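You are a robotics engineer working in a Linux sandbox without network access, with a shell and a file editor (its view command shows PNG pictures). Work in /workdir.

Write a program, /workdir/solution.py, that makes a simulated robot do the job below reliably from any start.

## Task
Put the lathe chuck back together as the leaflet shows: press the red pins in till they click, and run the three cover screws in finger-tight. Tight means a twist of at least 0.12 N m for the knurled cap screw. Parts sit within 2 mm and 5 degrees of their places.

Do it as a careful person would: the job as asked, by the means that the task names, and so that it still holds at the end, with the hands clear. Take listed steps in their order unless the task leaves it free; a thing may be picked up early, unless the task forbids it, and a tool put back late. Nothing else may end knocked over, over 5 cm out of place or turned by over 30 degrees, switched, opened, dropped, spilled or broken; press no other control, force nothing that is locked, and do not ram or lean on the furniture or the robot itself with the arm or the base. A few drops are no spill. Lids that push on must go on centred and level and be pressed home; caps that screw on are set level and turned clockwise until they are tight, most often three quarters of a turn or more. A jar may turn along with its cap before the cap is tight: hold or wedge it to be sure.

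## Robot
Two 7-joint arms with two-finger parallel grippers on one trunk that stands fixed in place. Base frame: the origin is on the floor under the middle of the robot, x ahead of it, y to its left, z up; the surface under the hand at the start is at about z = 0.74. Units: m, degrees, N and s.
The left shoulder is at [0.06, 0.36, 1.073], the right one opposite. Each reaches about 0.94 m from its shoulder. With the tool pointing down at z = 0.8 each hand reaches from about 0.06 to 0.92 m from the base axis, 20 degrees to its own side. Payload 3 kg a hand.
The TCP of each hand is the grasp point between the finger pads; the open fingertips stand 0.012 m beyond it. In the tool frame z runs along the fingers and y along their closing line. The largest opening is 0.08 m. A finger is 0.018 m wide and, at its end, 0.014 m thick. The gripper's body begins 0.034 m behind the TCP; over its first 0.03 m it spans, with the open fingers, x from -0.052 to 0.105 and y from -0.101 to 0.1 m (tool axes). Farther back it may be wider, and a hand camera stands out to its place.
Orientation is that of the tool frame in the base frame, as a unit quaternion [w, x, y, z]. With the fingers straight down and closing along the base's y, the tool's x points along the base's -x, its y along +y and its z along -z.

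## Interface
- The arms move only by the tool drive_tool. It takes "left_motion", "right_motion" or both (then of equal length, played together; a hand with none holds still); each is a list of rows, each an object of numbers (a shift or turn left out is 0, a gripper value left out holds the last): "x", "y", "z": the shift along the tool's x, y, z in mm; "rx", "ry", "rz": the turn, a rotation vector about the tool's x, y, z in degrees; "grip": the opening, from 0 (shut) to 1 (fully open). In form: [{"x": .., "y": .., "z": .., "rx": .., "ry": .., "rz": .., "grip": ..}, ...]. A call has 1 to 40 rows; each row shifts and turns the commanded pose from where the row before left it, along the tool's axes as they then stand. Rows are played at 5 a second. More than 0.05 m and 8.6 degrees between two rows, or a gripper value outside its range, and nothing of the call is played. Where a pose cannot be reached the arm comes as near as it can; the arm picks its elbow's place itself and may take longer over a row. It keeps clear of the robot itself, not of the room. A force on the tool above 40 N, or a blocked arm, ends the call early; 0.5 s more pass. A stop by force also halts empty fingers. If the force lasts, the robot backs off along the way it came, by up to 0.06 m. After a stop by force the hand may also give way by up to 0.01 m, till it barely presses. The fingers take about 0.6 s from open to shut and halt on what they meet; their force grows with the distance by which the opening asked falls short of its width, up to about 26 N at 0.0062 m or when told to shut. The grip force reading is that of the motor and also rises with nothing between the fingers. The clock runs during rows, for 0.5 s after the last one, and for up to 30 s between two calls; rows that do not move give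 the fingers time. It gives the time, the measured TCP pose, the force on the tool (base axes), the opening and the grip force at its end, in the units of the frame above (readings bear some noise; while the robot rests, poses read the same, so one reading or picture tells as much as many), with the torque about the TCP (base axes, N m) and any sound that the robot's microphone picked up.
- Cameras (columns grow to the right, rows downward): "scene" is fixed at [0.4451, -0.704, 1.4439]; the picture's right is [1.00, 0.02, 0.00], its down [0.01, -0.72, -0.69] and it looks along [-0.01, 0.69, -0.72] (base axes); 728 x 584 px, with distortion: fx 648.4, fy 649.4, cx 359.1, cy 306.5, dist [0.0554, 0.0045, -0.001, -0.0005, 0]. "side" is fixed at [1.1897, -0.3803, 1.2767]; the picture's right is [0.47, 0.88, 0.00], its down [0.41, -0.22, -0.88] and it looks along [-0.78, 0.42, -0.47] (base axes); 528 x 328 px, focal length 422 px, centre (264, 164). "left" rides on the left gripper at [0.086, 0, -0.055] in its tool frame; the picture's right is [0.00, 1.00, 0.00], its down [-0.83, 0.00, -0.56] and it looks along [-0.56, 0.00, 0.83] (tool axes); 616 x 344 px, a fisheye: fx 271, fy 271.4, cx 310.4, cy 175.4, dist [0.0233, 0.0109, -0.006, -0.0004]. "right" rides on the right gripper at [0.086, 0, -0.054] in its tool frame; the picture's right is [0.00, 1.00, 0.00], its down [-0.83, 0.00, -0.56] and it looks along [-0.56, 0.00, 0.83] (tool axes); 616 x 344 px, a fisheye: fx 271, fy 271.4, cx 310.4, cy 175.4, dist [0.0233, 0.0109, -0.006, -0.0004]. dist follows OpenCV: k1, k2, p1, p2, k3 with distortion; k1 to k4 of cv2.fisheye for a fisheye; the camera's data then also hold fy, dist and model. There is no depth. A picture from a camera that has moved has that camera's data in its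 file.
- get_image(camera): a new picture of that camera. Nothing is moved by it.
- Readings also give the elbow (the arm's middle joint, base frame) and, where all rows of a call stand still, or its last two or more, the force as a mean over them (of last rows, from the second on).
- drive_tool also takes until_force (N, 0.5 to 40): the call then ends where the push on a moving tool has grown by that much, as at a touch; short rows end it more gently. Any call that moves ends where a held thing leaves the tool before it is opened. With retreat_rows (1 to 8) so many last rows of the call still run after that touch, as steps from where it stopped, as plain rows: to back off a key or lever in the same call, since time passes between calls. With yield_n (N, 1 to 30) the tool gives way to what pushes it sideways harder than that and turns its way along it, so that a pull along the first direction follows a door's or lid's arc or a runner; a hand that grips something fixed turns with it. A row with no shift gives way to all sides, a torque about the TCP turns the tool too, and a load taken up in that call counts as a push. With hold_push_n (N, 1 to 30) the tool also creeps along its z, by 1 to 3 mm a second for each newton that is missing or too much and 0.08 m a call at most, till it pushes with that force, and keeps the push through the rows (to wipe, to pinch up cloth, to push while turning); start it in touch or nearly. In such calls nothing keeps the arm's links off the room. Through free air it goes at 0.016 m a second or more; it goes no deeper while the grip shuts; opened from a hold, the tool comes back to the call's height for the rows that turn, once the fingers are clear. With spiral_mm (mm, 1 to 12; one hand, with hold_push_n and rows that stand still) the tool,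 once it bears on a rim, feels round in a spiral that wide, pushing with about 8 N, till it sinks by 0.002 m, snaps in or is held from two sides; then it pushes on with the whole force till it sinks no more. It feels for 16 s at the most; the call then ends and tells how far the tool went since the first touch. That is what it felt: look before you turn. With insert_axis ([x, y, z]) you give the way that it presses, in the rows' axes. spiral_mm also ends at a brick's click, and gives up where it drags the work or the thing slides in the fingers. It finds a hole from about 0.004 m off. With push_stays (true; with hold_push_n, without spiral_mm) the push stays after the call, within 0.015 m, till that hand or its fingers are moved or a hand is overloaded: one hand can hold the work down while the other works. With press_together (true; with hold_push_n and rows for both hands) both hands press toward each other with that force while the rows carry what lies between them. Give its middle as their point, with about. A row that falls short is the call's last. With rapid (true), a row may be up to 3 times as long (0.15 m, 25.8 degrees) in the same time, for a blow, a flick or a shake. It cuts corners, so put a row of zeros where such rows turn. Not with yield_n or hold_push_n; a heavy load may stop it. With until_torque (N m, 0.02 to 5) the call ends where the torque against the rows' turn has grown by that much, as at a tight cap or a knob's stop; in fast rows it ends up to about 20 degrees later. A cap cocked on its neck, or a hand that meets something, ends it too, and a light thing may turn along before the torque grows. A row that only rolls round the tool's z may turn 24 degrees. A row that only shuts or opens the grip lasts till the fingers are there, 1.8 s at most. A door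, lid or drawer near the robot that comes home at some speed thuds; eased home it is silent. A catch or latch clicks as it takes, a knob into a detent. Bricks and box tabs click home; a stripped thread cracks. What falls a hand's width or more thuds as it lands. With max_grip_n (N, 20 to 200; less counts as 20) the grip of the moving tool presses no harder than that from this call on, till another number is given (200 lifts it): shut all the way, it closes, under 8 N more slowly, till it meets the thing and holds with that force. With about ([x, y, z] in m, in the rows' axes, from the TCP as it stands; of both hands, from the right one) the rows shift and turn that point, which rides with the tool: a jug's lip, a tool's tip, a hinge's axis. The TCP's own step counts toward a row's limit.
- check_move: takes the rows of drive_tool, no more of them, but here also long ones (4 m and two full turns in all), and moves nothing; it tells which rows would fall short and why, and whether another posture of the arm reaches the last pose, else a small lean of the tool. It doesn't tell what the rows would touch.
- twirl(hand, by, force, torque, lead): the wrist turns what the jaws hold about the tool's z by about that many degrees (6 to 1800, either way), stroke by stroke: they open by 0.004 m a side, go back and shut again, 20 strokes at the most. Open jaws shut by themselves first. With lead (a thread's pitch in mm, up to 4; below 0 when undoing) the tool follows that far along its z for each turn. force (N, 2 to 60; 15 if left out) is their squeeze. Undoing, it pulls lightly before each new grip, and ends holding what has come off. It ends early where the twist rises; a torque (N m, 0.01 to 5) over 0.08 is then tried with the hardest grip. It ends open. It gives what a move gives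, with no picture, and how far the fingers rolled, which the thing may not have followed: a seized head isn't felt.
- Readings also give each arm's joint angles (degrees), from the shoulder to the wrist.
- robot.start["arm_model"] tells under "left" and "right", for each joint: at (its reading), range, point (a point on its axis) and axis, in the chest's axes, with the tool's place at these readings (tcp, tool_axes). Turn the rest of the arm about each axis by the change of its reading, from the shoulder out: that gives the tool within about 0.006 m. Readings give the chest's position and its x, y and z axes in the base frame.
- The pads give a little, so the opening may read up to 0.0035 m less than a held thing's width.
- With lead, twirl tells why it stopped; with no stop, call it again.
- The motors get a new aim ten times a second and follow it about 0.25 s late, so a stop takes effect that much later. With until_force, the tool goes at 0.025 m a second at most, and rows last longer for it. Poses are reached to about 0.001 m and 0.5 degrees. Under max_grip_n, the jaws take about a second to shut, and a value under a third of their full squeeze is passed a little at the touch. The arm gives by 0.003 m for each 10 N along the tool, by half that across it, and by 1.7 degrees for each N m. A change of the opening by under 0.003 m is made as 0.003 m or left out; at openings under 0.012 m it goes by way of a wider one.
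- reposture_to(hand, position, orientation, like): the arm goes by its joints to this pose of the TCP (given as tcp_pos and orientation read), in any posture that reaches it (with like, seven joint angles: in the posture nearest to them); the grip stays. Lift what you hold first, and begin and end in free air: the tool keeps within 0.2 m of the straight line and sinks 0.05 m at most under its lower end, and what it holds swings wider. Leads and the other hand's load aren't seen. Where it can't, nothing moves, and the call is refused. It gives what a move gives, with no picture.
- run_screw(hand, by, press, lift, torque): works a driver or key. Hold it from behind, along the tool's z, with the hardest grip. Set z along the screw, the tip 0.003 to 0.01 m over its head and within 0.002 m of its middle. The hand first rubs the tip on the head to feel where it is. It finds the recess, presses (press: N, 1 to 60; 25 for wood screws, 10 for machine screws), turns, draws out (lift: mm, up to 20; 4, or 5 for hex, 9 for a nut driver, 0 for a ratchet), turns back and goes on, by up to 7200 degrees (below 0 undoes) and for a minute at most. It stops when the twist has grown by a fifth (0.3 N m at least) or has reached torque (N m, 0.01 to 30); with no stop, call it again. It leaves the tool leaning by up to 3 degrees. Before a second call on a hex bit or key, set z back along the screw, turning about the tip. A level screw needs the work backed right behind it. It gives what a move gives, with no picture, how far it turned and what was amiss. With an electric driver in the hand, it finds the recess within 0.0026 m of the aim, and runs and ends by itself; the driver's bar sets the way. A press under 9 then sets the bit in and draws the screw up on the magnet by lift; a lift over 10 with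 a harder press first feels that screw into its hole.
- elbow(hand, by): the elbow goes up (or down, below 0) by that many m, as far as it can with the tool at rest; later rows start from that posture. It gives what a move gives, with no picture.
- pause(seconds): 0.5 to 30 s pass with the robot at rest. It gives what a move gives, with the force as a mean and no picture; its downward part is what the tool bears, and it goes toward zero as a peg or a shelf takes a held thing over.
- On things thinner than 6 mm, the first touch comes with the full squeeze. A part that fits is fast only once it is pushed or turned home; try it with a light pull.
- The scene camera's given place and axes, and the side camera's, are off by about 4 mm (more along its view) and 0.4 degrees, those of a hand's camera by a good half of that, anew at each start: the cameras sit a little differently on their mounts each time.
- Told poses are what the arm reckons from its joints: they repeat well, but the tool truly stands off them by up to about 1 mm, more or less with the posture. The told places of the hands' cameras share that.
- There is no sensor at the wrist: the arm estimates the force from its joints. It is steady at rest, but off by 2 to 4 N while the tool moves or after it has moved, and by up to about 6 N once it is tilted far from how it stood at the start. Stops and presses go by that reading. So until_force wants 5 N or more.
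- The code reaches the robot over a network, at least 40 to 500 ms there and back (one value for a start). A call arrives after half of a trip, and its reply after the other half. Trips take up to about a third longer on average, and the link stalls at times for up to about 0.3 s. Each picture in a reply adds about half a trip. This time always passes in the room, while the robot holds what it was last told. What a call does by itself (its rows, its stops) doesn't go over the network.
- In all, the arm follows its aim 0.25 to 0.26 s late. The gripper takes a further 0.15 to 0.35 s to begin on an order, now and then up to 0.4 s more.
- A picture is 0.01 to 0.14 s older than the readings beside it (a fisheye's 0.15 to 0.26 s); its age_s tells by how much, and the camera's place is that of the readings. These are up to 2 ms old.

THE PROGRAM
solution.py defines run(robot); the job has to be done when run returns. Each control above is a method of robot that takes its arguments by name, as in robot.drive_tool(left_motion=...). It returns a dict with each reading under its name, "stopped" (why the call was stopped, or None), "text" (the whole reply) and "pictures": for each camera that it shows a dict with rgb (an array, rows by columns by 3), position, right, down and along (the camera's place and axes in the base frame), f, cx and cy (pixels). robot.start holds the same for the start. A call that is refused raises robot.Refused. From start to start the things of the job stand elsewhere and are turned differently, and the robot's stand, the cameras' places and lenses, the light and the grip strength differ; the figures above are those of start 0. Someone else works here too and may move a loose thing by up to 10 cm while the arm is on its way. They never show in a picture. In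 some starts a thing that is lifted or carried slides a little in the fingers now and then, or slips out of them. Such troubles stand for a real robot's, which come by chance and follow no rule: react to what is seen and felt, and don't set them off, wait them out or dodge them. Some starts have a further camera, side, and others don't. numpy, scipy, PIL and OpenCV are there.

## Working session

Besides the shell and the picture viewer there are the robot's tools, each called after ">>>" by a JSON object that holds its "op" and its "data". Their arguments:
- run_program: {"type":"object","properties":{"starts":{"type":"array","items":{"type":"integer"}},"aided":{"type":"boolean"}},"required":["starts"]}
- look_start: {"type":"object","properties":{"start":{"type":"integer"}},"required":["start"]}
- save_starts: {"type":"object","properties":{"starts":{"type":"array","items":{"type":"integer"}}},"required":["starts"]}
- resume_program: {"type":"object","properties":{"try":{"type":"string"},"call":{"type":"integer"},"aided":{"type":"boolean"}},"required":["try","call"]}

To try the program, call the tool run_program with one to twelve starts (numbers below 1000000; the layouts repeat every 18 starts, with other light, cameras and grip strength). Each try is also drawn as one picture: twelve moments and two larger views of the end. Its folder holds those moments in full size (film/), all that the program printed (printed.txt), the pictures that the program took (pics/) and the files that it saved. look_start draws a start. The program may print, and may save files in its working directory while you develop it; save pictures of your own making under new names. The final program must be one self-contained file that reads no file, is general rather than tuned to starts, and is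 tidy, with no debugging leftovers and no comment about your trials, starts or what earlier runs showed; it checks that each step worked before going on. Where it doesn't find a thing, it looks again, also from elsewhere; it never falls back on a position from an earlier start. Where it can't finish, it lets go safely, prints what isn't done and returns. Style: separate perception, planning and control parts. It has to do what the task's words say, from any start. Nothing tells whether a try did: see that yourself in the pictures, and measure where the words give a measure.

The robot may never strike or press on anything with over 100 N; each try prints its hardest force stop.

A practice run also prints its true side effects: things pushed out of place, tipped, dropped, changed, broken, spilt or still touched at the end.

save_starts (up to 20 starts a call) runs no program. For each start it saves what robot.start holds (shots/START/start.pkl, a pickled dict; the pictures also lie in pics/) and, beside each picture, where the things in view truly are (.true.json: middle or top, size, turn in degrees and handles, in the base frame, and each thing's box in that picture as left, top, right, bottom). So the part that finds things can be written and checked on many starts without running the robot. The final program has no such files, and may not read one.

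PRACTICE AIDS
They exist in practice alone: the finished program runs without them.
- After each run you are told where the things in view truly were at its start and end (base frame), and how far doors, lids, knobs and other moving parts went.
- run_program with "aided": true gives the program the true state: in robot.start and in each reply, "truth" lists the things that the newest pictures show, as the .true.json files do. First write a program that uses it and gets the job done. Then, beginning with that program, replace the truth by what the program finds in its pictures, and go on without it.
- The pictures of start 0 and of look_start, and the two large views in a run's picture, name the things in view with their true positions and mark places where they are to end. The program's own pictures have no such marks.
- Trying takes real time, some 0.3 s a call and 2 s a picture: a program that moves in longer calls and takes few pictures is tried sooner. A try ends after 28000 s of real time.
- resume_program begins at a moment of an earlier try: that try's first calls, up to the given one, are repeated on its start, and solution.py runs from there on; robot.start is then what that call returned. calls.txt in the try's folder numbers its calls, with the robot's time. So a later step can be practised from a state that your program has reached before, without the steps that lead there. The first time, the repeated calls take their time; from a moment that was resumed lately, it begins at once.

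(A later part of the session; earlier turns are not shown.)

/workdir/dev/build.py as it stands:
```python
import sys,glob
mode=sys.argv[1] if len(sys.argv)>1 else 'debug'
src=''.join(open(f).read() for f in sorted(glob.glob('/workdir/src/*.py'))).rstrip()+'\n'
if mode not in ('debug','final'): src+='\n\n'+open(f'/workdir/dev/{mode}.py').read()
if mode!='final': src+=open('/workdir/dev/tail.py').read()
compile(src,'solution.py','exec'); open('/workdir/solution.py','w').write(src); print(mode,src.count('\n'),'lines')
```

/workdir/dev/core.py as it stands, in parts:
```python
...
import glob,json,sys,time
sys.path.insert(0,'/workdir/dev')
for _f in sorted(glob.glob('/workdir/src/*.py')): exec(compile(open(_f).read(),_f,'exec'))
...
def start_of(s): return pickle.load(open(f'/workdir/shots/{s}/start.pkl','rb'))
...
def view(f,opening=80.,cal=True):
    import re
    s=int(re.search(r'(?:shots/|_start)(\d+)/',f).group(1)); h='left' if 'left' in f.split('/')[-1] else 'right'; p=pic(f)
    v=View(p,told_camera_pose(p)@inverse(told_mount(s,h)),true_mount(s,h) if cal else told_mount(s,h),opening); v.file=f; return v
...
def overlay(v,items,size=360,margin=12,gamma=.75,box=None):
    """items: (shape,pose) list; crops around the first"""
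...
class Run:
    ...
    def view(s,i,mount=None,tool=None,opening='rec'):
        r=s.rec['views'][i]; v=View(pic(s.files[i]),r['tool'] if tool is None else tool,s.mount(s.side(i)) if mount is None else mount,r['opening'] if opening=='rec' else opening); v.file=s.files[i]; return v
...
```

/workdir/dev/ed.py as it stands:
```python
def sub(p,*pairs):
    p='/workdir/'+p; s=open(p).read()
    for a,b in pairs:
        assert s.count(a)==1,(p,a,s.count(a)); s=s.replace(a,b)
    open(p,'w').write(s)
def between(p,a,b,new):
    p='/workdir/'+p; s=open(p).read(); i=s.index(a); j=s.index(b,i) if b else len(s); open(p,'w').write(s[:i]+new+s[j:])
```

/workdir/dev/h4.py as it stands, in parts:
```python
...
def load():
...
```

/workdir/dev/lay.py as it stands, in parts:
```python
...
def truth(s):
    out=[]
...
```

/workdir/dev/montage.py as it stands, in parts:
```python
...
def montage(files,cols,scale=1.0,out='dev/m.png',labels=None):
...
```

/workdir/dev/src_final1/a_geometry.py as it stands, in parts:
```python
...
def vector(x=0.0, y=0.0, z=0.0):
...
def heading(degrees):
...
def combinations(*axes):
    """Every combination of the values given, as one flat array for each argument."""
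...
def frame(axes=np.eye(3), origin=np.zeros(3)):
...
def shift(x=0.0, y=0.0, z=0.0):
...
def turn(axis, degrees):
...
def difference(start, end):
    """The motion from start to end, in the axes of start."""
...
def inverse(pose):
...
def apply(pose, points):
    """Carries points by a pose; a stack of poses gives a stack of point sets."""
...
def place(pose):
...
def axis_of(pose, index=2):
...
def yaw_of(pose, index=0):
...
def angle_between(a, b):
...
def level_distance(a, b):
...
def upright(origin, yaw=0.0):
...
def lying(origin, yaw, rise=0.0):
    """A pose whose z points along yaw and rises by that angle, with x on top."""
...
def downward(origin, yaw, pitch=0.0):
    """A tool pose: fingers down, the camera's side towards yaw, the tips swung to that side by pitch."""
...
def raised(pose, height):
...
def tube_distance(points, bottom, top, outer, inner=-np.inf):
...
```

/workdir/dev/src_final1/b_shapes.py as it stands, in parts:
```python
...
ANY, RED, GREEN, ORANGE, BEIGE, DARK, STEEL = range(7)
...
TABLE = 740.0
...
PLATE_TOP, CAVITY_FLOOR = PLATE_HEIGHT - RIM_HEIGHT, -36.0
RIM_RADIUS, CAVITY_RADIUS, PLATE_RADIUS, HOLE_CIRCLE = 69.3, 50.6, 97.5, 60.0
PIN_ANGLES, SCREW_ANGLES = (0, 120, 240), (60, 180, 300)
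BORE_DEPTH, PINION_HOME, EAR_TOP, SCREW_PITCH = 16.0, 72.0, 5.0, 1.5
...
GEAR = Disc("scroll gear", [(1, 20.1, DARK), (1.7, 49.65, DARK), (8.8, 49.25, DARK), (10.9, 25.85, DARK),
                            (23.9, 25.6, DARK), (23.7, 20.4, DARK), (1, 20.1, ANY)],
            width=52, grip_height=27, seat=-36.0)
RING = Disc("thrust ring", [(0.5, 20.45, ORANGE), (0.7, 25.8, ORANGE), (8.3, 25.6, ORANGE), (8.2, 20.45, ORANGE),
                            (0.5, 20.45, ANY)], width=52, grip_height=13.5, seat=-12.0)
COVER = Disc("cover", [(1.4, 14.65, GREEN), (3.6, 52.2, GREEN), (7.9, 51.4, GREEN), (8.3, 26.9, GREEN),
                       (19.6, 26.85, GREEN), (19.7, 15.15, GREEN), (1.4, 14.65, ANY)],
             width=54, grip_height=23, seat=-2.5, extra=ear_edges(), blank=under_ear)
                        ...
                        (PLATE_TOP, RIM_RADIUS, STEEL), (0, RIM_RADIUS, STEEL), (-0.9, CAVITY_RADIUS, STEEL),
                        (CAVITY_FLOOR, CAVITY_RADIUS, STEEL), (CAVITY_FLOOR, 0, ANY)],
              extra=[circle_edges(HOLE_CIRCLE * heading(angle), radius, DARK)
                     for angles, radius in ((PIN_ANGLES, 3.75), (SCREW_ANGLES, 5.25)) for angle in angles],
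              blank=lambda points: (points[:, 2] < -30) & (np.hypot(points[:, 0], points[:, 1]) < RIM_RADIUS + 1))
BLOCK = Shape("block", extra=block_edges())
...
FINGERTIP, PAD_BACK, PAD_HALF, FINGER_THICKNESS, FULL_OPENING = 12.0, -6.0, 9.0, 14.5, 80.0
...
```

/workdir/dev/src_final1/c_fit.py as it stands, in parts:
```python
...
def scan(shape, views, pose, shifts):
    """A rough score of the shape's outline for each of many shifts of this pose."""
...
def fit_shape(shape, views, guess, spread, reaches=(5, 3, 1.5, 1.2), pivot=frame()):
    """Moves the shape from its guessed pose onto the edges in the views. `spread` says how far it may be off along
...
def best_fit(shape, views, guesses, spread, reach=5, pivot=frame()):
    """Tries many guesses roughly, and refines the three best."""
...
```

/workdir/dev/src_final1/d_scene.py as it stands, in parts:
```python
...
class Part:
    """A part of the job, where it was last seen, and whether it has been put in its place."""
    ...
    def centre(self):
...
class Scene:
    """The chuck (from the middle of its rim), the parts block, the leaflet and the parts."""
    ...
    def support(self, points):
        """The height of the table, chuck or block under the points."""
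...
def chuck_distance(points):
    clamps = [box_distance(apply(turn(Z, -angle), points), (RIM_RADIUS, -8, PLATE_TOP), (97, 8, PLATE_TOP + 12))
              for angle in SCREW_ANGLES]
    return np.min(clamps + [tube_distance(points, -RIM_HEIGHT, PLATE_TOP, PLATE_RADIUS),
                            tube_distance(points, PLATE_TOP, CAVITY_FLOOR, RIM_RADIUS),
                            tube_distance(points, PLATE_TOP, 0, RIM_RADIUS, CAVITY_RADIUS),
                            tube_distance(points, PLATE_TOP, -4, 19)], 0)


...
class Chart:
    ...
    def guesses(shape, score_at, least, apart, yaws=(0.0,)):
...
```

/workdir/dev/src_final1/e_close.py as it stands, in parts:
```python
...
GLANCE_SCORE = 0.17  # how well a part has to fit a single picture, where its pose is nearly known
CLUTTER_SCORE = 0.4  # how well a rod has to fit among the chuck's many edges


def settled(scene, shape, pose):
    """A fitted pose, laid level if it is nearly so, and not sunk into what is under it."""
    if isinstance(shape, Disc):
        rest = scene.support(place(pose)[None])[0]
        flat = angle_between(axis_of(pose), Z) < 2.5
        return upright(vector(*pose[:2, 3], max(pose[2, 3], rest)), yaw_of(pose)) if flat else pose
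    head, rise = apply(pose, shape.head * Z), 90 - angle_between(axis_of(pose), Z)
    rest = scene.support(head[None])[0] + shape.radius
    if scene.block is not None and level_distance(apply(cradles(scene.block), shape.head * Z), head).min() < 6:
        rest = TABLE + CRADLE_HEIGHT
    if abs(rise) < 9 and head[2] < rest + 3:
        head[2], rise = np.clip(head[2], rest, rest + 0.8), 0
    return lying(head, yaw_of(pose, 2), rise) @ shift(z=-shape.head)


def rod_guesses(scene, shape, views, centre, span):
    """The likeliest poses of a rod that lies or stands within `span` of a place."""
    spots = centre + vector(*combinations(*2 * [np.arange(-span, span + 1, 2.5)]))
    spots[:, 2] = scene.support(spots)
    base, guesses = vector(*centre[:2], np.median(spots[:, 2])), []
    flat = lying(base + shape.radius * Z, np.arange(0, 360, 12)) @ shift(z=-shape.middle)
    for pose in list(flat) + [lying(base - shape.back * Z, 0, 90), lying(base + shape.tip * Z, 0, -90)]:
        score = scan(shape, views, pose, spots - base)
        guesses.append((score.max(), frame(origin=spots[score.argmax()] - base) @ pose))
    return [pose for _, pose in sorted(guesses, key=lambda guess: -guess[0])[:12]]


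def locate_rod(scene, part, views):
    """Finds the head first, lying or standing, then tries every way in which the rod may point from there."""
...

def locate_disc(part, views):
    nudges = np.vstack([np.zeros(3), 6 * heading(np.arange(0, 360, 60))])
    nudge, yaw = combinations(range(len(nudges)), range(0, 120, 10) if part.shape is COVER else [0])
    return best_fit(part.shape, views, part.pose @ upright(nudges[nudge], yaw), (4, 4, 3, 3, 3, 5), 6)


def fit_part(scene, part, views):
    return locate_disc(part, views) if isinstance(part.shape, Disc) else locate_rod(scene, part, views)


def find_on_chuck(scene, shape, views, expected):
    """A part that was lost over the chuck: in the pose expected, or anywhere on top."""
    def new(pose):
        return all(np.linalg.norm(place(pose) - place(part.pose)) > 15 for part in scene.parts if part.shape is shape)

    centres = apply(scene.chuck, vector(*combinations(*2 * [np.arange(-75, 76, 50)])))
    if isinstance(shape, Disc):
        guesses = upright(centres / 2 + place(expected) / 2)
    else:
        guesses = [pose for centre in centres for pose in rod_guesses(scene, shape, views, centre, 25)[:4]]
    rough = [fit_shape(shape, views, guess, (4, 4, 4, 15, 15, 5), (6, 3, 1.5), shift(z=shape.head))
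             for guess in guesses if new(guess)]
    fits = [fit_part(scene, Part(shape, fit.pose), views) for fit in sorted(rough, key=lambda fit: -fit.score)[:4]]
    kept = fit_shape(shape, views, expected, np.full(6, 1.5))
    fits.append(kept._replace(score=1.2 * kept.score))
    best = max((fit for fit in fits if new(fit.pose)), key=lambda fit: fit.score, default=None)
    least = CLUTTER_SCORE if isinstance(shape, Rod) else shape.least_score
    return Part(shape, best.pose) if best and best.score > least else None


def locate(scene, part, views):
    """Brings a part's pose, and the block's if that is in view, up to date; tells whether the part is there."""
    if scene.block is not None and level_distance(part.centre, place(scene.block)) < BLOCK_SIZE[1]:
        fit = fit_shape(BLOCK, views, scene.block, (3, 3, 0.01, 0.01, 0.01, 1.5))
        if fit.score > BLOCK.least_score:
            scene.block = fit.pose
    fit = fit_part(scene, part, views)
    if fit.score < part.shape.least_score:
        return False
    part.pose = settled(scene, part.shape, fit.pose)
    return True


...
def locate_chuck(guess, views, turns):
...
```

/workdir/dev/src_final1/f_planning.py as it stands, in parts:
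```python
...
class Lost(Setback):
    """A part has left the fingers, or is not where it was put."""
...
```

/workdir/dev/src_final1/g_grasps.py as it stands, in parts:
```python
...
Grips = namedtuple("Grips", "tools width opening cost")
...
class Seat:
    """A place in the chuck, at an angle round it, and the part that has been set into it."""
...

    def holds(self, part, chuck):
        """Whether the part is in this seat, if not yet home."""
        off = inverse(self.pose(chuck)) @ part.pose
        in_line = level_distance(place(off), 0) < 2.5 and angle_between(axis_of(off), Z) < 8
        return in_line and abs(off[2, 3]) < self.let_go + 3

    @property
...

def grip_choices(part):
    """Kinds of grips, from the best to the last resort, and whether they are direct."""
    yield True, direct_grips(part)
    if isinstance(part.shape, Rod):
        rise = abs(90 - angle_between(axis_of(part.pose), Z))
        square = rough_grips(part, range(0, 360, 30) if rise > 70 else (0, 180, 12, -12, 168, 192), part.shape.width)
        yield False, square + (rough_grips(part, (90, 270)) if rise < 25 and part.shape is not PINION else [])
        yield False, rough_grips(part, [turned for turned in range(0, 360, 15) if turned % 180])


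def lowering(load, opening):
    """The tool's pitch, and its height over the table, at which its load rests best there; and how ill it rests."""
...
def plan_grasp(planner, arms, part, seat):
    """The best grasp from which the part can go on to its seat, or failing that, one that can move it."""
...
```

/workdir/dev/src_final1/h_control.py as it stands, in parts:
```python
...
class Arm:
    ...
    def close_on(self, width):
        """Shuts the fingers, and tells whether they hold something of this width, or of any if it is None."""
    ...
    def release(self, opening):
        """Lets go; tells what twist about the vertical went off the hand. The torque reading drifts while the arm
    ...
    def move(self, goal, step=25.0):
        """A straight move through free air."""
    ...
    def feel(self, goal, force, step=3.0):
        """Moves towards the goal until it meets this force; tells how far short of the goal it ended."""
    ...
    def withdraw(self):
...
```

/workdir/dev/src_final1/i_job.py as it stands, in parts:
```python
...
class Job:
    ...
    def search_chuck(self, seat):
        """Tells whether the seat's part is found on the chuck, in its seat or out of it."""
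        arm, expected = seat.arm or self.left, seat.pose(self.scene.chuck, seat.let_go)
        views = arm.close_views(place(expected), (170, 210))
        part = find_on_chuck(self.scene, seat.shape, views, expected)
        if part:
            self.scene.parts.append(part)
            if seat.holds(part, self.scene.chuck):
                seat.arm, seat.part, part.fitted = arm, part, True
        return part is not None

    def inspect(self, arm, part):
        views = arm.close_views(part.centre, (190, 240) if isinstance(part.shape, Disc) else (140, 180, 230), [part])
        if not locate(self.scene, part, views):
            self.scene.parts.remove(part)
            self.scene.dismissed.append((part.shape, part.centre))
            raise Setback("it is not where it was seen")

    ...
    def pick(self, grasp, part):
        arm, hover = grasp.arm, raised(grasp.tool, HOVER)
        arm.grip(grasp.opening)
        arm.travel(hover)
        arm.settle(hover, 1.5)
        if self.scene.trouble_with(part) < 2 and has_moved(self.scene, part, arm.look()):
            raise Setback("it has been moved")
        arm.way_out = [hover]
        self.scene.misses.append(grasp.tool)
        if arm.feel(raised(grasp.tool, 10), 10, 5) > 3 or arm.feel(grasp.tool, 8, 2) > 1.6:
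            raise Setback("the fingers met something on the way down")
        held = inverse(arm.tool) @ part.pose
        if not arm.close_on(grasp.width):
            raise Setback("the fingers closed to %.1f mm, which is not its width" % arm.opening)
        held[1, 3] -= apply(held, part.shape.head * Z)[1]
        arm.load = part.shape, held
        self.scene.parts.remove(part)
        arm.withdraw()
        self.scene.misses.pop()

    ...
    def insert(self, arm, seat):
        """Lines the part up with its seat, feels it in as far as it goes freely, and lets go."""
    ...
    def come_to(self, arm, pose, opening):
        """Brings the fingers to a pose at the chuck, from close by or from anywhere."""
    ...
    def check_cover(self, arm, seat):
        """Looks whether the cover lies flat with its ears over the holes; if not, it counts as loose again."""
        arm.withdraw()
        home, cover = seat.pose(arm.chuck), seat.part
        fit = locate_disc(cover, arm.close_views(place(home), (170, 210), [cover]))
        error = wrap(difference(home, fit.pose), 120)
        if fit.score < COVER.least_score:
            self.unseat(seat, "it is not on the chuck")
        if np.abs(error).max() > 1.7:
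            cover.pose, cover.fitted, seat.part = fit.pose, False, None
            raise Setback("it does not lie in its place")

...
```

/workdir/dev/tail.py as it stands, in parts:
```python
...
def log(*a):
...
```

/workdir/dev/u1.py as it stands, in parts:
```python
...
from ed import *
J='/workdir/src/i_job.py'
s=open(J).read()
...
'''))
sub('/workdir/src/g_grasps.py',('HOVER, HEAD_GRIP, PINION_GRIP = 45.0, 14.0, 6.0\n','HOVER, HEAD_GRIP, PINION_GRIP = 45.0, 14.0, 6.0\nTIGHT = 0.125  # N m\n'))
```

```bash
cd /workdir && cat > dev/e1.py <<'EOF'
import sys; sys.path.insert(0,'/workdir/dev')
from ed import sub
sub('src/b_shapes.py',
('''(CAVITY_FLOOR, CAVITY_RADIUS, STEEL), (CAVITY_FLOOR, 0, ANY)],''',
 '''(CAVITY_FLOOR, CAVITY_RADIUS, STEEL), (CAVITY_FLOOR, HUB_RADIUS, STEEL),
                        (HUB_TOP, HUB_RADIUS, STEEL), (HUB_TOP, HUB_BORE, STEEL), (CAVITY_FLOOR, HUB_BORE, STEEL),
                        (CAVITY_FLOOR, 0, ANY)],'''),
('''blank=lambda points: (points[:, 2] < -30) & (np.hypot(points[:, 0], points[:, 1]) < RIM_RADIUS + 1))''',
 '''blank=lambda points: level_distance(points, 0) < np.where(points[:, 2] < -30, RIM_RADIUS, HUB_RADIUS) + 1)'''),
('''PIN_ANGLES, SCREW_ANGLES =''','''HUB_RADIUS, HUB_BORE, HUB_TOP = 19.0, 14.0, -4.0
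PIN_ANGLES, SCREW_ANGLES ='''))
sub('src/d_scene.py',('tube_distance(points, PLATE_TOP, -4, 19)','tube_distance(points, PLATE_TOP, HUB_TOP, HUB_RADIUS)'))
sub('src/e_close.py',
('''def rod_guesses(scene''','''def best_shifted(shape, views, trials):
    """The dozen best of some poses, each moved by the best of the shifts that are given with it."""
    scored = []
    for pose, shifts in trials:
        score = scan(shape, views, pose, shifts)
        scored.append((score.max(), frame(origin=shifts[score.argmax()]) @ pose))
    return [pose for _, pose in sorted(scored, key=lambda pair: -pair[0])[:12]]


def disc_guesses(scene, shape, views, centre, span):
    """The likeliest poses of a disc that lies or leans on whatever is within `span` of a place."""
    def trial(yaw, lean):
        pose = upright(centre, yaw) @ turn(Y, lean) @ shift(z=-shape.middle)
        skin = apply(pose, shape.skin[::2]) + spots[:, None]
        return pose, spots + vector(z=(scene.support(skin) - skin[..., 2]).max(1))

    spots = vector(*combinations(*2 * [np.arange(-span, span + 1, 3)]))
    spots = spots[level_distance(spots, 0) <= span]
    leans = [(0, 0)] + list(product(range(0, 360, 30), range(15, 91 if shape is RING else 31, 15)))
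    return best_shifted(shape, views, (trial(*lean) for lean in leans))


def rod_guesses(scene'''),
('''    base, guesses = vector(*centre[:2], np.median(spots[:, 2])), []
    flat = lying(base + shape.radius * Z, np.arange(0, 360, 12)) @ shift(z=-shape.middle)
    for pose in list(flat) + [lying(base - shape.back * Z, 0, 90), lying(base + shape.tip * Z, 0, -90)]:
        score = scan(shape, views, pose, spots - base)
        guesses.append((score.max(), frame(origin=spots[score.argmax()] - base) @ pose))
    return [pose for _, pose in sorted(guesses, key=lambda guess: -guess[0])[:12]]
''','''    base = vector(*centre[:2], np.median(spots[:, 2]))
    flat = lying(base + shape.radius * Z, np.arange(0, 360, 12)) @ shift(z=-shape.middle)
    standing = [lying(base - shape.back * Z, 0, 90), lying(base + shape.tip * Z, 0, -90)]
    return best_shifted(shape, views, [(pose, spots - base) for pose in list(flat) + standing])
'''))
EOF
python dev/e1.py && cat > dev/t_ring.py <<'EOF'
exec(open('/workdir/dev/core.py').read())
d='/workdir/runs/032_start7203/pics/'
V=lambda n:view(d+n+'.png')
vs=[V('023_left'),V('026_left')]
f=max((locate_chuck(upright(vector(470,50,810),y),vs,(0,)) for y in range(0,120,10)),key=lambda f:f.score)
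print(place(f.pose),yaw_of(f.pose),f.score)
sc=Scene(); sc.chuck=f.pose
sc.parts.append(Part(GEAR,Seat(GEAR).pose(sc.chuck),True))
ims=[]
for a,b in (('108_left','110_left'),('113_left','115_left'),('152_left','154_left'),('058_left','061_left'),('078_left','080_left')):
    vs=[V(a),V(b)]; t=time.time()
    g=disc_guesses(sc,RING,vs,place(sc.chuck),72); t1=time.time()
    fits=[fit_shape(RING,vs,p,(4,4,4,15,15,5),(6,3,1.5),shift(z=RING.head)) for p in g]
    print(a,[round(x.score,2) for x in fits],t1-t)
    f=best_fit(RING,vs,[x.pose for x in fits],(4,4,3,3,3,5),3)
    print(apply(f.pose,RING.middle*Z),axis_of(f.pose),f.score,f.evidence)
    ims+=[overlay(v,[(RING,f.pose)],margin=30) for v in vs]
montage(ims,4)
EOF
python dev/t_ring.py
```

```text
[469.83  50.25 809.78] 0.12330462702979765 0.3787964029324078
108_left [np.float64(0.49), np.float64(0.47), np.float64(0.49), np.float64(0.48), np.float64(0.46), np.float64(0.48), np.float64(0.49), np.float64(0.27), np.float64(0.26), np.float64(0.48), np.float64(0.26), np.float64(0.27)] 19.218900442123413
[444.19  52.11 803.25] [-0.56  0.04  0.83] 0.46663589425150087 149.95408074886387
113_left [np.float64(0.5), np.float64(0.47), np.float64(0.43), np.float64(0.31), np.float64(0.49), np.float64(0.37), np.float64(0.2), np.float64(0.29), np.float64(0.32), np.float64(0.21), np.float64(0.27), np.float64(0.18)] 19.714958906173706
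[444.43  51.88 803.11] [-0.55  0.04  0.83] 0.4743163230630219 150.1008455482718
152_left [np.float64(0.5), np.float64(0.48), np.float64(0.5), np.float64(0.5), np.float64(0.5), np.float64(0.49), np.float64(0.49), np.float64(0.5), np.float64(0.25), np.float64(0.25), np.float64(0.37), np.float64(0.29)] 18.318727254867554
[444.61  52.17 803.13] [-0.56  0.04  0.83] 0.48357271005406277 156.88123841211166
058_left [np.float64(0.06), 0.0, 0.0, 0.0, 0.0, np.float64(0.1), np.float64(0.16), np.float64(0.09), np.float64(0.01), np.float64(0.15), np.float64(0.15), np.float64(0.12)] 19.9468355178833
[435.5   32.68 825.75] [0.56 0.83 0.02] 0.1566304550921252 3.907501401356639
078_left [np.float64(0.19), np.float64(0.07), np.float64(0.08), np.float64(0.21), np.float64(0.13), np.float64(0.16), np.float64(0.16), np.float64(0.15), np.float64(0.13), np.float64(0.15), np.float64(0.12), np.float64(0.18)] 18.47591543197632
[445.56  98.45 825.55] [ 0.44 -0.76  0.47] 0.18149501731724027 12.79471771880672
```

View /workdir/dev/m.png

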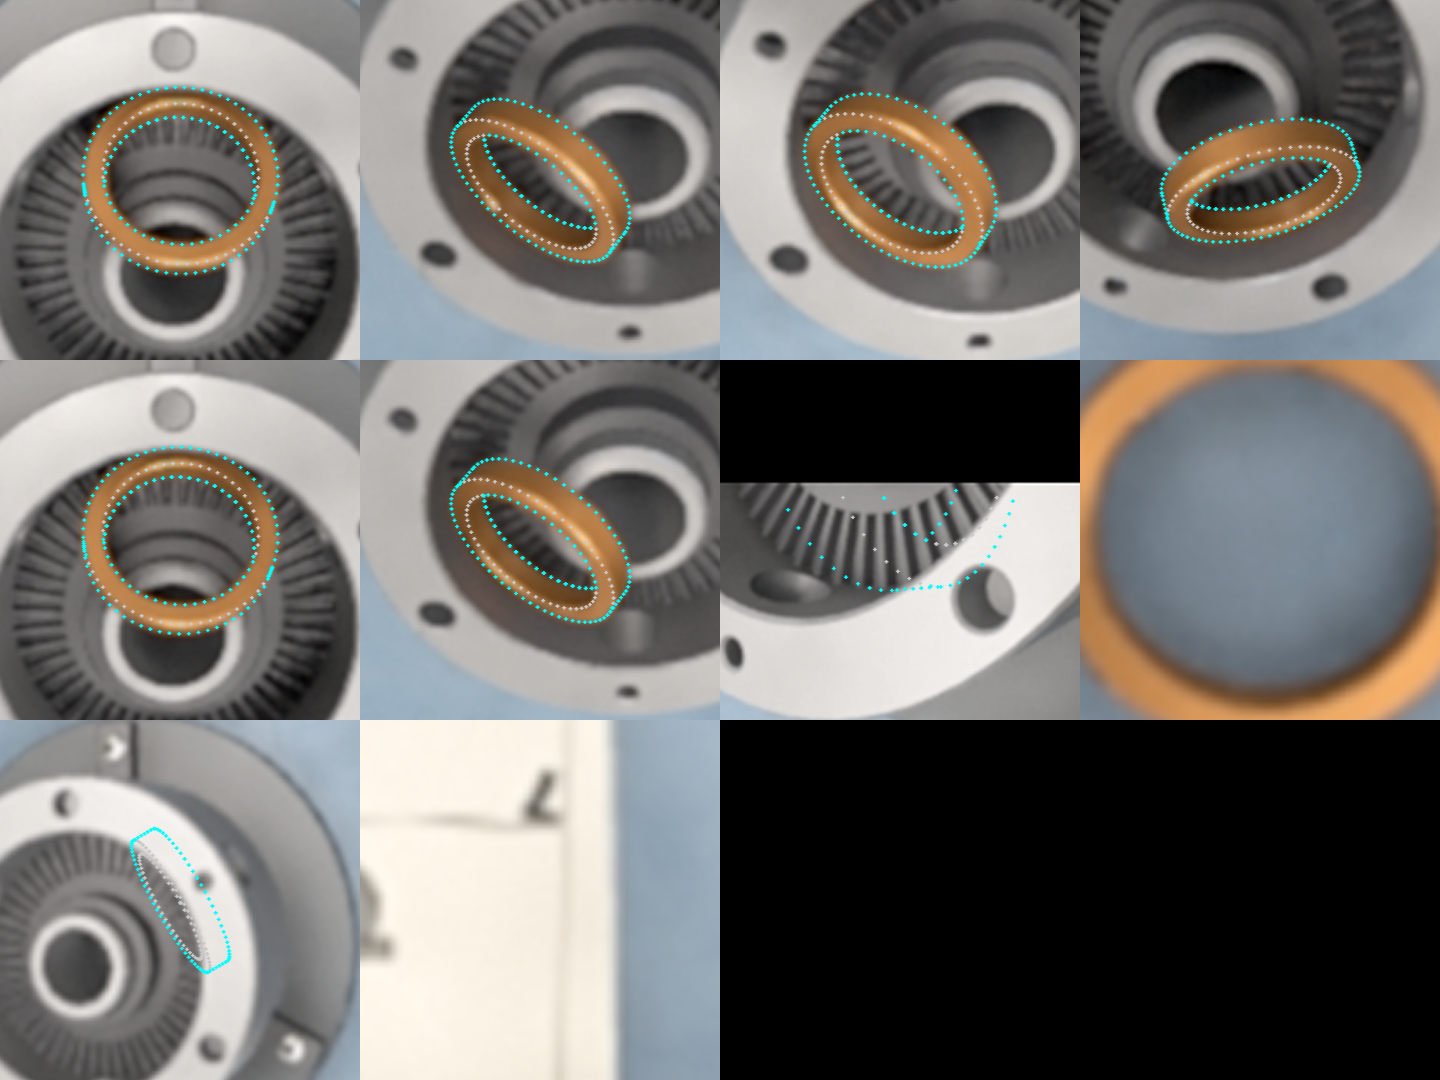

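```bash
cd /workdir && for s in "scroll gear" "thrust ring" "cover"; do echo $s; grep -h "FIT[0-9]* $s pics \[[0-9]*, [0-9]*\] " runs/0{2[4-9],3[01]}*/log.txt | sed 's/.*score \([0-9.]*\).*/\1/' | sort -n | uniq -c | awk '{printf "%s:%s ",$2,$1}'; echo; done
```

```text
scroll gear
0.39:3 0.41:2 0.42:1 0.43:2 0.44:4 0.45:1 0.46:1 0.47:1 
thrust ring
0.53:2 0.54:5 0.55:1 0.56:4 0.58:1 0.59:2 0.6:1 
cover
0.05:5 0.06:20 0.07:19 0.08:6 0.09:4 0.1:6 0.33:2 0.34:4 0.35:8 0.36:2 0.37:6 0.38:7 0.39:12 0.4:5 0.41:9 0.42:2 0.43:1 
```

```bash
cd /workdir && cat > dev/e2.py <<'EOF'
import sys; sys.path.insert(0,'/workdir/dev')
from ed import sub
sub('src/e_close.py',
('''CLUTTER_SCORE = 0.4  # how well a rod has to fit among the chuck's many edges
''','''CLUTTER_SCORE = 0.4  # how well a rod has to fit among the chuck's many edges
LEANING_SCORE = 0.28  # how well a disc has to fit, where every way to lean has been tried
'''),
('''def locate_disc(part, views):
    nudges = np.vstack([np.zeros(3), 6 * heading(np.arange(0, 360, 60))])
    nudge, yaw = combinations(range(len(nudges)), range(0, 120, 10) if part.shape is COVER else [0])
    return best_fit(part.shape, views, part.pose @ upright(nudges[nudge], yaw), (4, 4, 3, 3, 3, 5), 6)
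''','''def fit_disc(shape, views, guess):
    nudges = np.vstack([np.zeros(3), 6 * heading(np.arange(0, 360, 60))])
    nudge, yaw = combinations(range(len(nudges)), range(0, 120, 10) if shape is COVER else [0])
    return best_fit(shape, views, guess @ upright(nudges[nudge], yaw), (4, 4, 3, 3, 3, 5), 6)


def search_disc(scene, shape, views, centre, span):
    guesses = disc_guesses(scene, shape, views, centre, span)
    return fit_disc(shape, views, best_fit(shape, views, guesses, (4, 4, 4, 15, 15, 5), 6, shift(z=shape.middle)).pose)


def locate_disc(scene, part, views):
    """Tries the pose in which it is thought to lie, and if that fits ill, every way in which it may lean there."""
    fit = fit_disc(part.shape, views, part.pose)
    if fit.score > (0.42 if part.shape is RING else 0.3):
        return fit
    leaning = search_disc(scene, part.shape, views, part.centre, 24)
    return leaning if leaning.score > max(fit.score, LEANING_SCORE) else fit
'''),
('''def fit_part(scene, part, views):
    return locate_disc(part, views) if isinstance(part.shape, Disc) else locate_rod(scene, part, views)


''',''),
('''    centres = apply(scene.chuck, vector(*combinations(*2 * [np.arange(-75, 76, 50)])))
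    if isinstance(shape, Disc):
        guesses = upright(centres / 2 + place(expected) / 2)
    else:
        guesses = [pose for centre in centres for pose in rod_guesses(scene, shape, views, centre, 25)[:4]]
    rough = [fit_shape(shape, views, guess, (4, 4, 4, 15, 15, 5), (6, 3, 1.5), shift(z=shape.head))
             for guess in guesses if new(guess)]
    fits = [fit_part(scene, Part(shape, fit.pose), views) for fit in sorted(rough, key=lambda fit: -fit.score)[:4]]
''','''    if isinstance(shape, Disc):
        fits, least = [search_disc(scene, shape, views, place(scene.chuck), 72)], LEANING_SCORE
    else:
        centres = apply(scene.chuck, vector(*combinations(*2 * [np.arange(-75, 76, 50)])))
        guesses = [pose for centre in centres for pose in rod_guesses(scene, shape, views, centre, 25)[:4]]
        rough = sorted((fit_shape(shape, views, guess, (4, 4, 4, 15, 15, 5), (6, 3, 1.5), shift(z=shape.head))
                        for guess in guesses if new(guess)), key=lambda fit: -fit.score)
        fits, least = [locate_rod(scene, Part(shape, fit.pose), views) for fit in rough[:4]], CLUTTER_SCORE
'''),
('''    least = CLUTTER_SCORE if isinstance(shape, Rod) else shape.least_score
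''',''),
('''    fit = fit_part(scene, part, views)
''','''    fit = (locate_disc if isinstance(part.shape, Disc) else locate_rod)(scene, part, views)
'''))
sub('src/g_grasps.py',
('''def grip_choices(part):''','''def ring_grips(part):
    """Grips that can only move the ring to where it lies better: on its wall where that is highest, or across it."""
    spokes = part.pose @ upright(RING.middle * Z, np.arange(0, 360, 10))
    spokes = spokes[(np.abs(axis_of(spokes, 1) @ Z) < 0.12) & (axis_of(spokes, 0) @ Z > -0.12)]
    index, flip, pitch, depth = combinations(range(len(spokes)), (0, 180), (-36, -18, 0, 18, 36), (4, 7, 10))
    yaw, deep, cost = yaw_of(spokes[index], 1) + flip, shift(z=depth - FINGERTIP), np.abs(pitch) / 25 - depth / 3
    wall = apply(spokes[index], (RING.r.min() + RING.r.max()) / 2 * X)
    return [Grips(downward(wall, yaw, pitch / 2) @ deep, None, 20, cost),
            Grips(downward(part.centre, yaw + 90, pitch) @ deep, RING.width, RING.width + 10, cost)]


def grip_choices(part):'''),
('''    if isinstance(part.shape, Rod):
        rise''','''    if part.shape is RING:
        yield False, ring_grips(part)
    if isinstance(part.shape, Rod):
        rise'''))
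sub('src/i_job.py',
('''        held[1, 3] -= apply(held, part.shape.head * Z)[1]
''','''        if grasp.width:
            held[1, 3] -= apply(held, part.shape.head * Z)[1]
'''),
('locate_disc(cover, arm','locate_disc(self.scene, cover, arm'))
EOF
python dev/e2.py && cat > dev/t_ring2.py <<'EOF'
exec(open('/workdir/dev/core.py').read())
d='/workdir/runs/032_start7203/pics/'
V=lambda n:view(d+n+'.png')
sc=Scene(); sc.chuck=upright(vector(469.83,50.25,809.78),0.12)
vs=[V('023_left'),V('026_left')]
for sh in (GEAR,RING,COVER):
    t=time.time(); f=search_disc(sc,sh,vs,place(sc.chuck),72); print('empty',sh.name,f.score,time.time()-t, fit_shape(sh,vs,Seat(sh).pose(sc.chuck),np.full(6,1.5)).score)
vs=[V('108_left'),V('110_left')]
f=search_disc(sc,GEAR,vs,place(sc.chuck),72); print('gear in',place(f.pose),f.score)
sc.parts.append(Part(GEAR,Seat(GEAR).pose(sc.chuck),True))
print('cover', search_disc(sc,COVER,vs,place(sc.chuck),72).score)
p=find_on_chuck(sc,RING,vs,Seat(RING).pose(sc.chuck)); print(p.centre,axis_of(p.pose))
sc.parts.append(p)
print(locate(sc,p,[V('113_left'),V('115_left')]),p.centre,axis_of(p.pose))
class R: start=start_of(7203)
R.start=dict(R.start)
J=Job(R); J.scene.__dict__.update(sc.__dict__); J.scene.leaflet=None
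J.scene.free_table=vector(*combinations(np.arange(300,600,10),np.arange(250,450,10),[TABLE]))
for arms in ([J.left,J.right],[J.right]):
    t=time.time(); g=plan_grasp(J.planner,arms,p,Seat(RING)); print(g.arm.side,g.direct,g.width,g.opening,place(g.tool),axis_of(g.tool),axis_of(g.tool,1),time.time()-t, lowering((RING,inverse(g.tool)@p.pose),g.opening))
for pose in (lying(vector(500,300,766),30,0),upright(vector(500,300,740)),lying(vector(500,50,810),0,5)):
    q=Part(RING,pose); J.scene.parts=[J.scene.parts[0],q]
    g=plan_grasp(J.planner,[J.left],q,Seat(RING)); print(g.arm.side,g.direct,g.width,g.opening,place(g.tool),axis_of(g.tool),axis_of(g.tool,1), lowering((RING,inverse(g.tool)@q.pose),g.opening))
EOF
python dev/t_ring2.py
```

```text
empty scroll gear 0.1796939165960359 9.613747358322144 0.09628222008922133
empty thrust ring 0.12736604950927716 19.577882528305054 0.07108758690123672
empty cover 0.07973199779504817 16.336737394332886 0.053498235041058446
gear in [469.72  50.45 803.25] 0.35008025884108745
cover 0.12044330707031277
[444.16  52.12 803.29] [-0.56  0.04  0.83]
True [444.44  51.89 803.16] [-0.55  0.04  0.83]
left False None 20 [463.7   51.94 820.95] [ 0. -0. -1.] [ 1.   -0.02  0.  ] 0.6914536952972412 (np.int64(0), np.float64(34.88284085119619), np.float64(4.2070777300285975))
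right False None 20 [463.7   51.94 820.95] [-0.  0. -1.] [-1.    0.02  0.  ] 0.34248948097229004 (np.int64(0), np.float64(34.882840851196185), np.float64(4.2070777300285975))
left False 52 62 [504.13 302.38 767.9 ] [-0.27 -0.15 -0.95] [ 0.5  -0.87  0.  ] (np.int64(45), np.float64(16.18703219696741), np.float64(4.125000000028115))
left True 52 72 [500.  300.  753.5] [ 0. -0. -1.] [ 0.26 -0.97  0.  ] (np.int64(0), np.float64(13.000000000000002), np.float64(1.4324581567643317e-05))
left False None 20 [502.12  50.   835.4 ] [ 0. -0. -1.] [ 1. -0.  0.] (np.int64(0), np.float64(51.008553944953746), np.float64(10.625000000001254))
```

```bash
cd /workdir && cat > dev/t_ring3.py <<'EOF'
exec(open('/workdir/dev/core.py').read())
d='/workdir/runs/032_start7203/pics/'
V=lambda n:view(d+n+'.png')
sc=Scene(); sc.chuck=upright(vector(469.83,50.25,809.78),0.12)
ims=[]
for a,b in (('108_left','110_left'),('113_left','115_left')):
    vs=[V(a),V(b)]
    f=search_disc(sc,GEAR,vs,place(sc.chuck),72); print('gear in',place(f.pose),axis_of(f.pose),f.score,f.evidence)
    k=fit_shape(GEAR,vs,Seat(GEAR).pose(sc.chuck),np.full(6,1.5)); print(' kept',place(k.pose),k.score,k.evidence)
    ims+=[overlay(v,[(GEAR,p)],margin=20) for v in vs for p in (f.pose,k.pose)]
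montage(ims,4)
EOF
python dev/t_ring3.py
```

```text
gear in [469.72  50.45 803.25] [-0.04 -0.02  1.  ] 0.35008025884108745 154.79968022263313
 kept [470.4   50.51 775.59] 0.25231582849490175 95.50202446630337
gear in [470.62  49.48 802.59] [-0.01 -0.04  1.  ] 0.3112834293029785 130.57315930924068
 kept [469.28  50.45 775.68] 0.1753812581665936 47.18866761228759
```

View /workdir/dev/m.png

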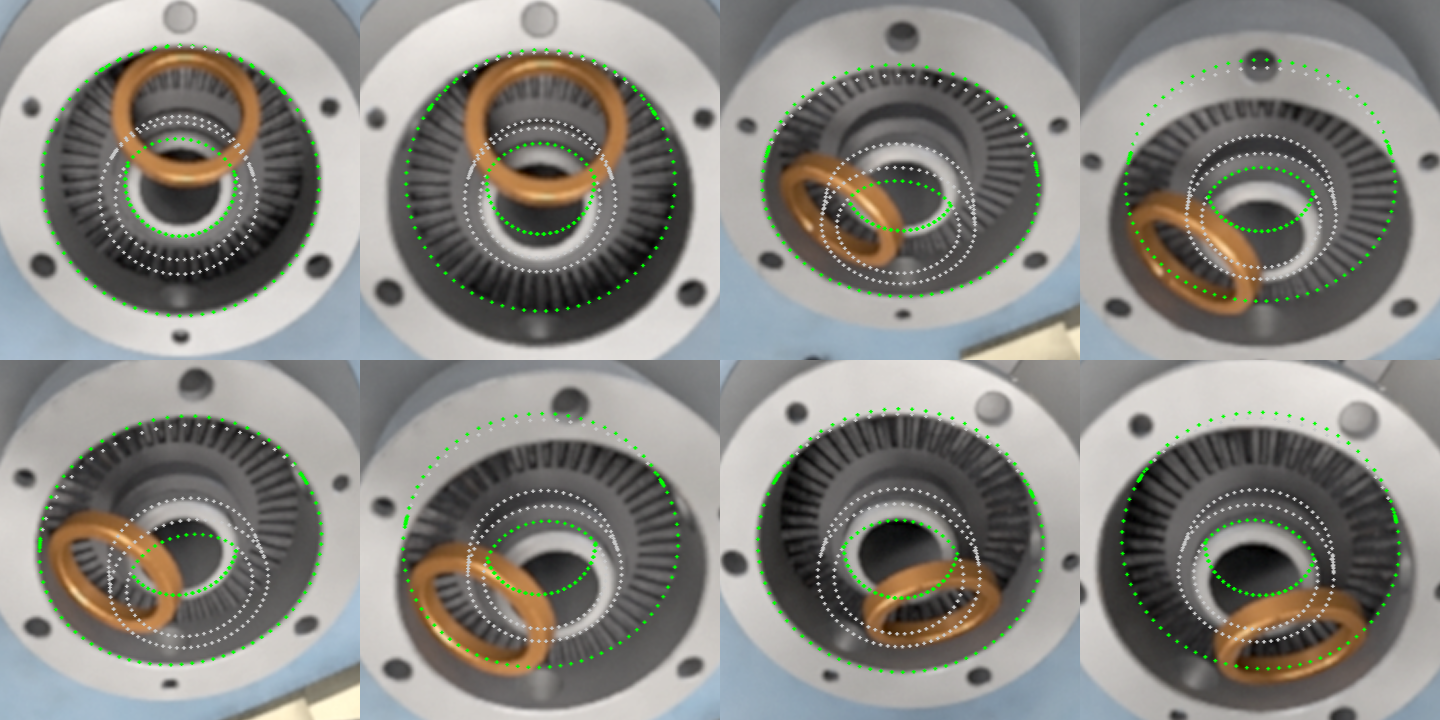

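```bash
cd /workdir && cat > dev/e3.py <<'EOF'
import sys; sys.path.insert(0,'/workdir/dev')
from ed import sub
sub('src/i_job.py',
('''        part = find_on_chuck(self.scene, seat.shape, views, expected)
        if part:
''','''        part = find_on_chuck(self.scene, seat.shape, views, expected)
        if seat.shape is GEAR and (part is None or seat.in_line(part, self.scene.chuck)):
            part = Part(GEAR, expected) if self.feel_for_gear(arm, seat) else None
        if part:
'''),
('''    def inspect(self, arm, part):''','''    def feel_for_gear(self, arm, seat):
        """Tells whether the gear is in its seat, where its edges are too dark to tell in a picture."""
        grip = downward(place(seat.pose(arm.chuck)) + GEAR.grip_height * Z, 180)
        self.come_to(arm, raised(grip, seat.entry), seat.release_opening)
        seated = arm.feel(grip, 8, 2.5) < 1.8 and arm.close_on(GEAR.width)
        arm.release(seat.release_opening)
        arm.withdraw()
        return seated

    def inspect(self, arm, part):'''))
sub('src/g_grasps.py',
('''    def holds(self, part, chuck):
        """Whether the part is in this seat, if not yet home."""
        off = inverse(self.pose(chuck)) @ part.pose
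        in_line = level_distance(place(off), 0) < 2.5 and angle_between(axis_of(off), Z) < 8
        return in_line and abs(off[2, 3]) < self.let_go + 3
''','''    def in_line(self, part, chuck):
        off = inverse(self.pose(chuck)) @ part.pose
        return level_distance(place(off), 0) < 2.5 and angle_between(axis_of(off), Z) < 8

    def holds(self, part, chuck):
        """Whether the part is in this seat, if not yet home."""
        return self.in_line(part, chuck) and abs(difference(self.pose(chuck), part.pose)[2]) < self.let_go + 3
'''))
EOF
python dev/e3.py && cat > dev/x_drop.py <<'EOF'
# fault injection: the gear and ring are let go over the chuck; only these two are fitted
_ch=Job.check_hold; _init=Job.__init__; _left={}; _rng=[None]
def _jinit(self,robot):
    _init(self,robot); self.seats=self.seats[:2]
    _rng[0]=r=np.random.default_rng(int(abs(robot.start['left_tcp_pos'][0]*1e4)+robot.start['pictures']['left']['rgb'][::7,::7].sum()))
    _left.update({GEAR:[r.choice([0,0,6,12,25,40])],RING:[r.uniform(15,40),r.uniform(5,60)]})
Job.__init__=_jinit
def _check(self,arm):
    shape=arm.load[0]
    if _left.get(shape):
        d=_left[shape].pop(0); r=_rng[0]; up=r.uniform(0,25)*(d>0)
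        arm.move(frame(origin=d*heading(r.uniform(0,360))+up*Z)@arm.tool); arm.way_out=[raised(arm.tool,25)]
        print('DROP',shape.name,round(d),round(up)); log('NOTE drop',shape.name,d,up)
        arm.release(66); raise Lost('dropped on purpose')
    _ch(self,arm)
Job.check_hold=_check
EOF
python dev/build.py x_drop
```

```text
x_drop 2127 lines
```

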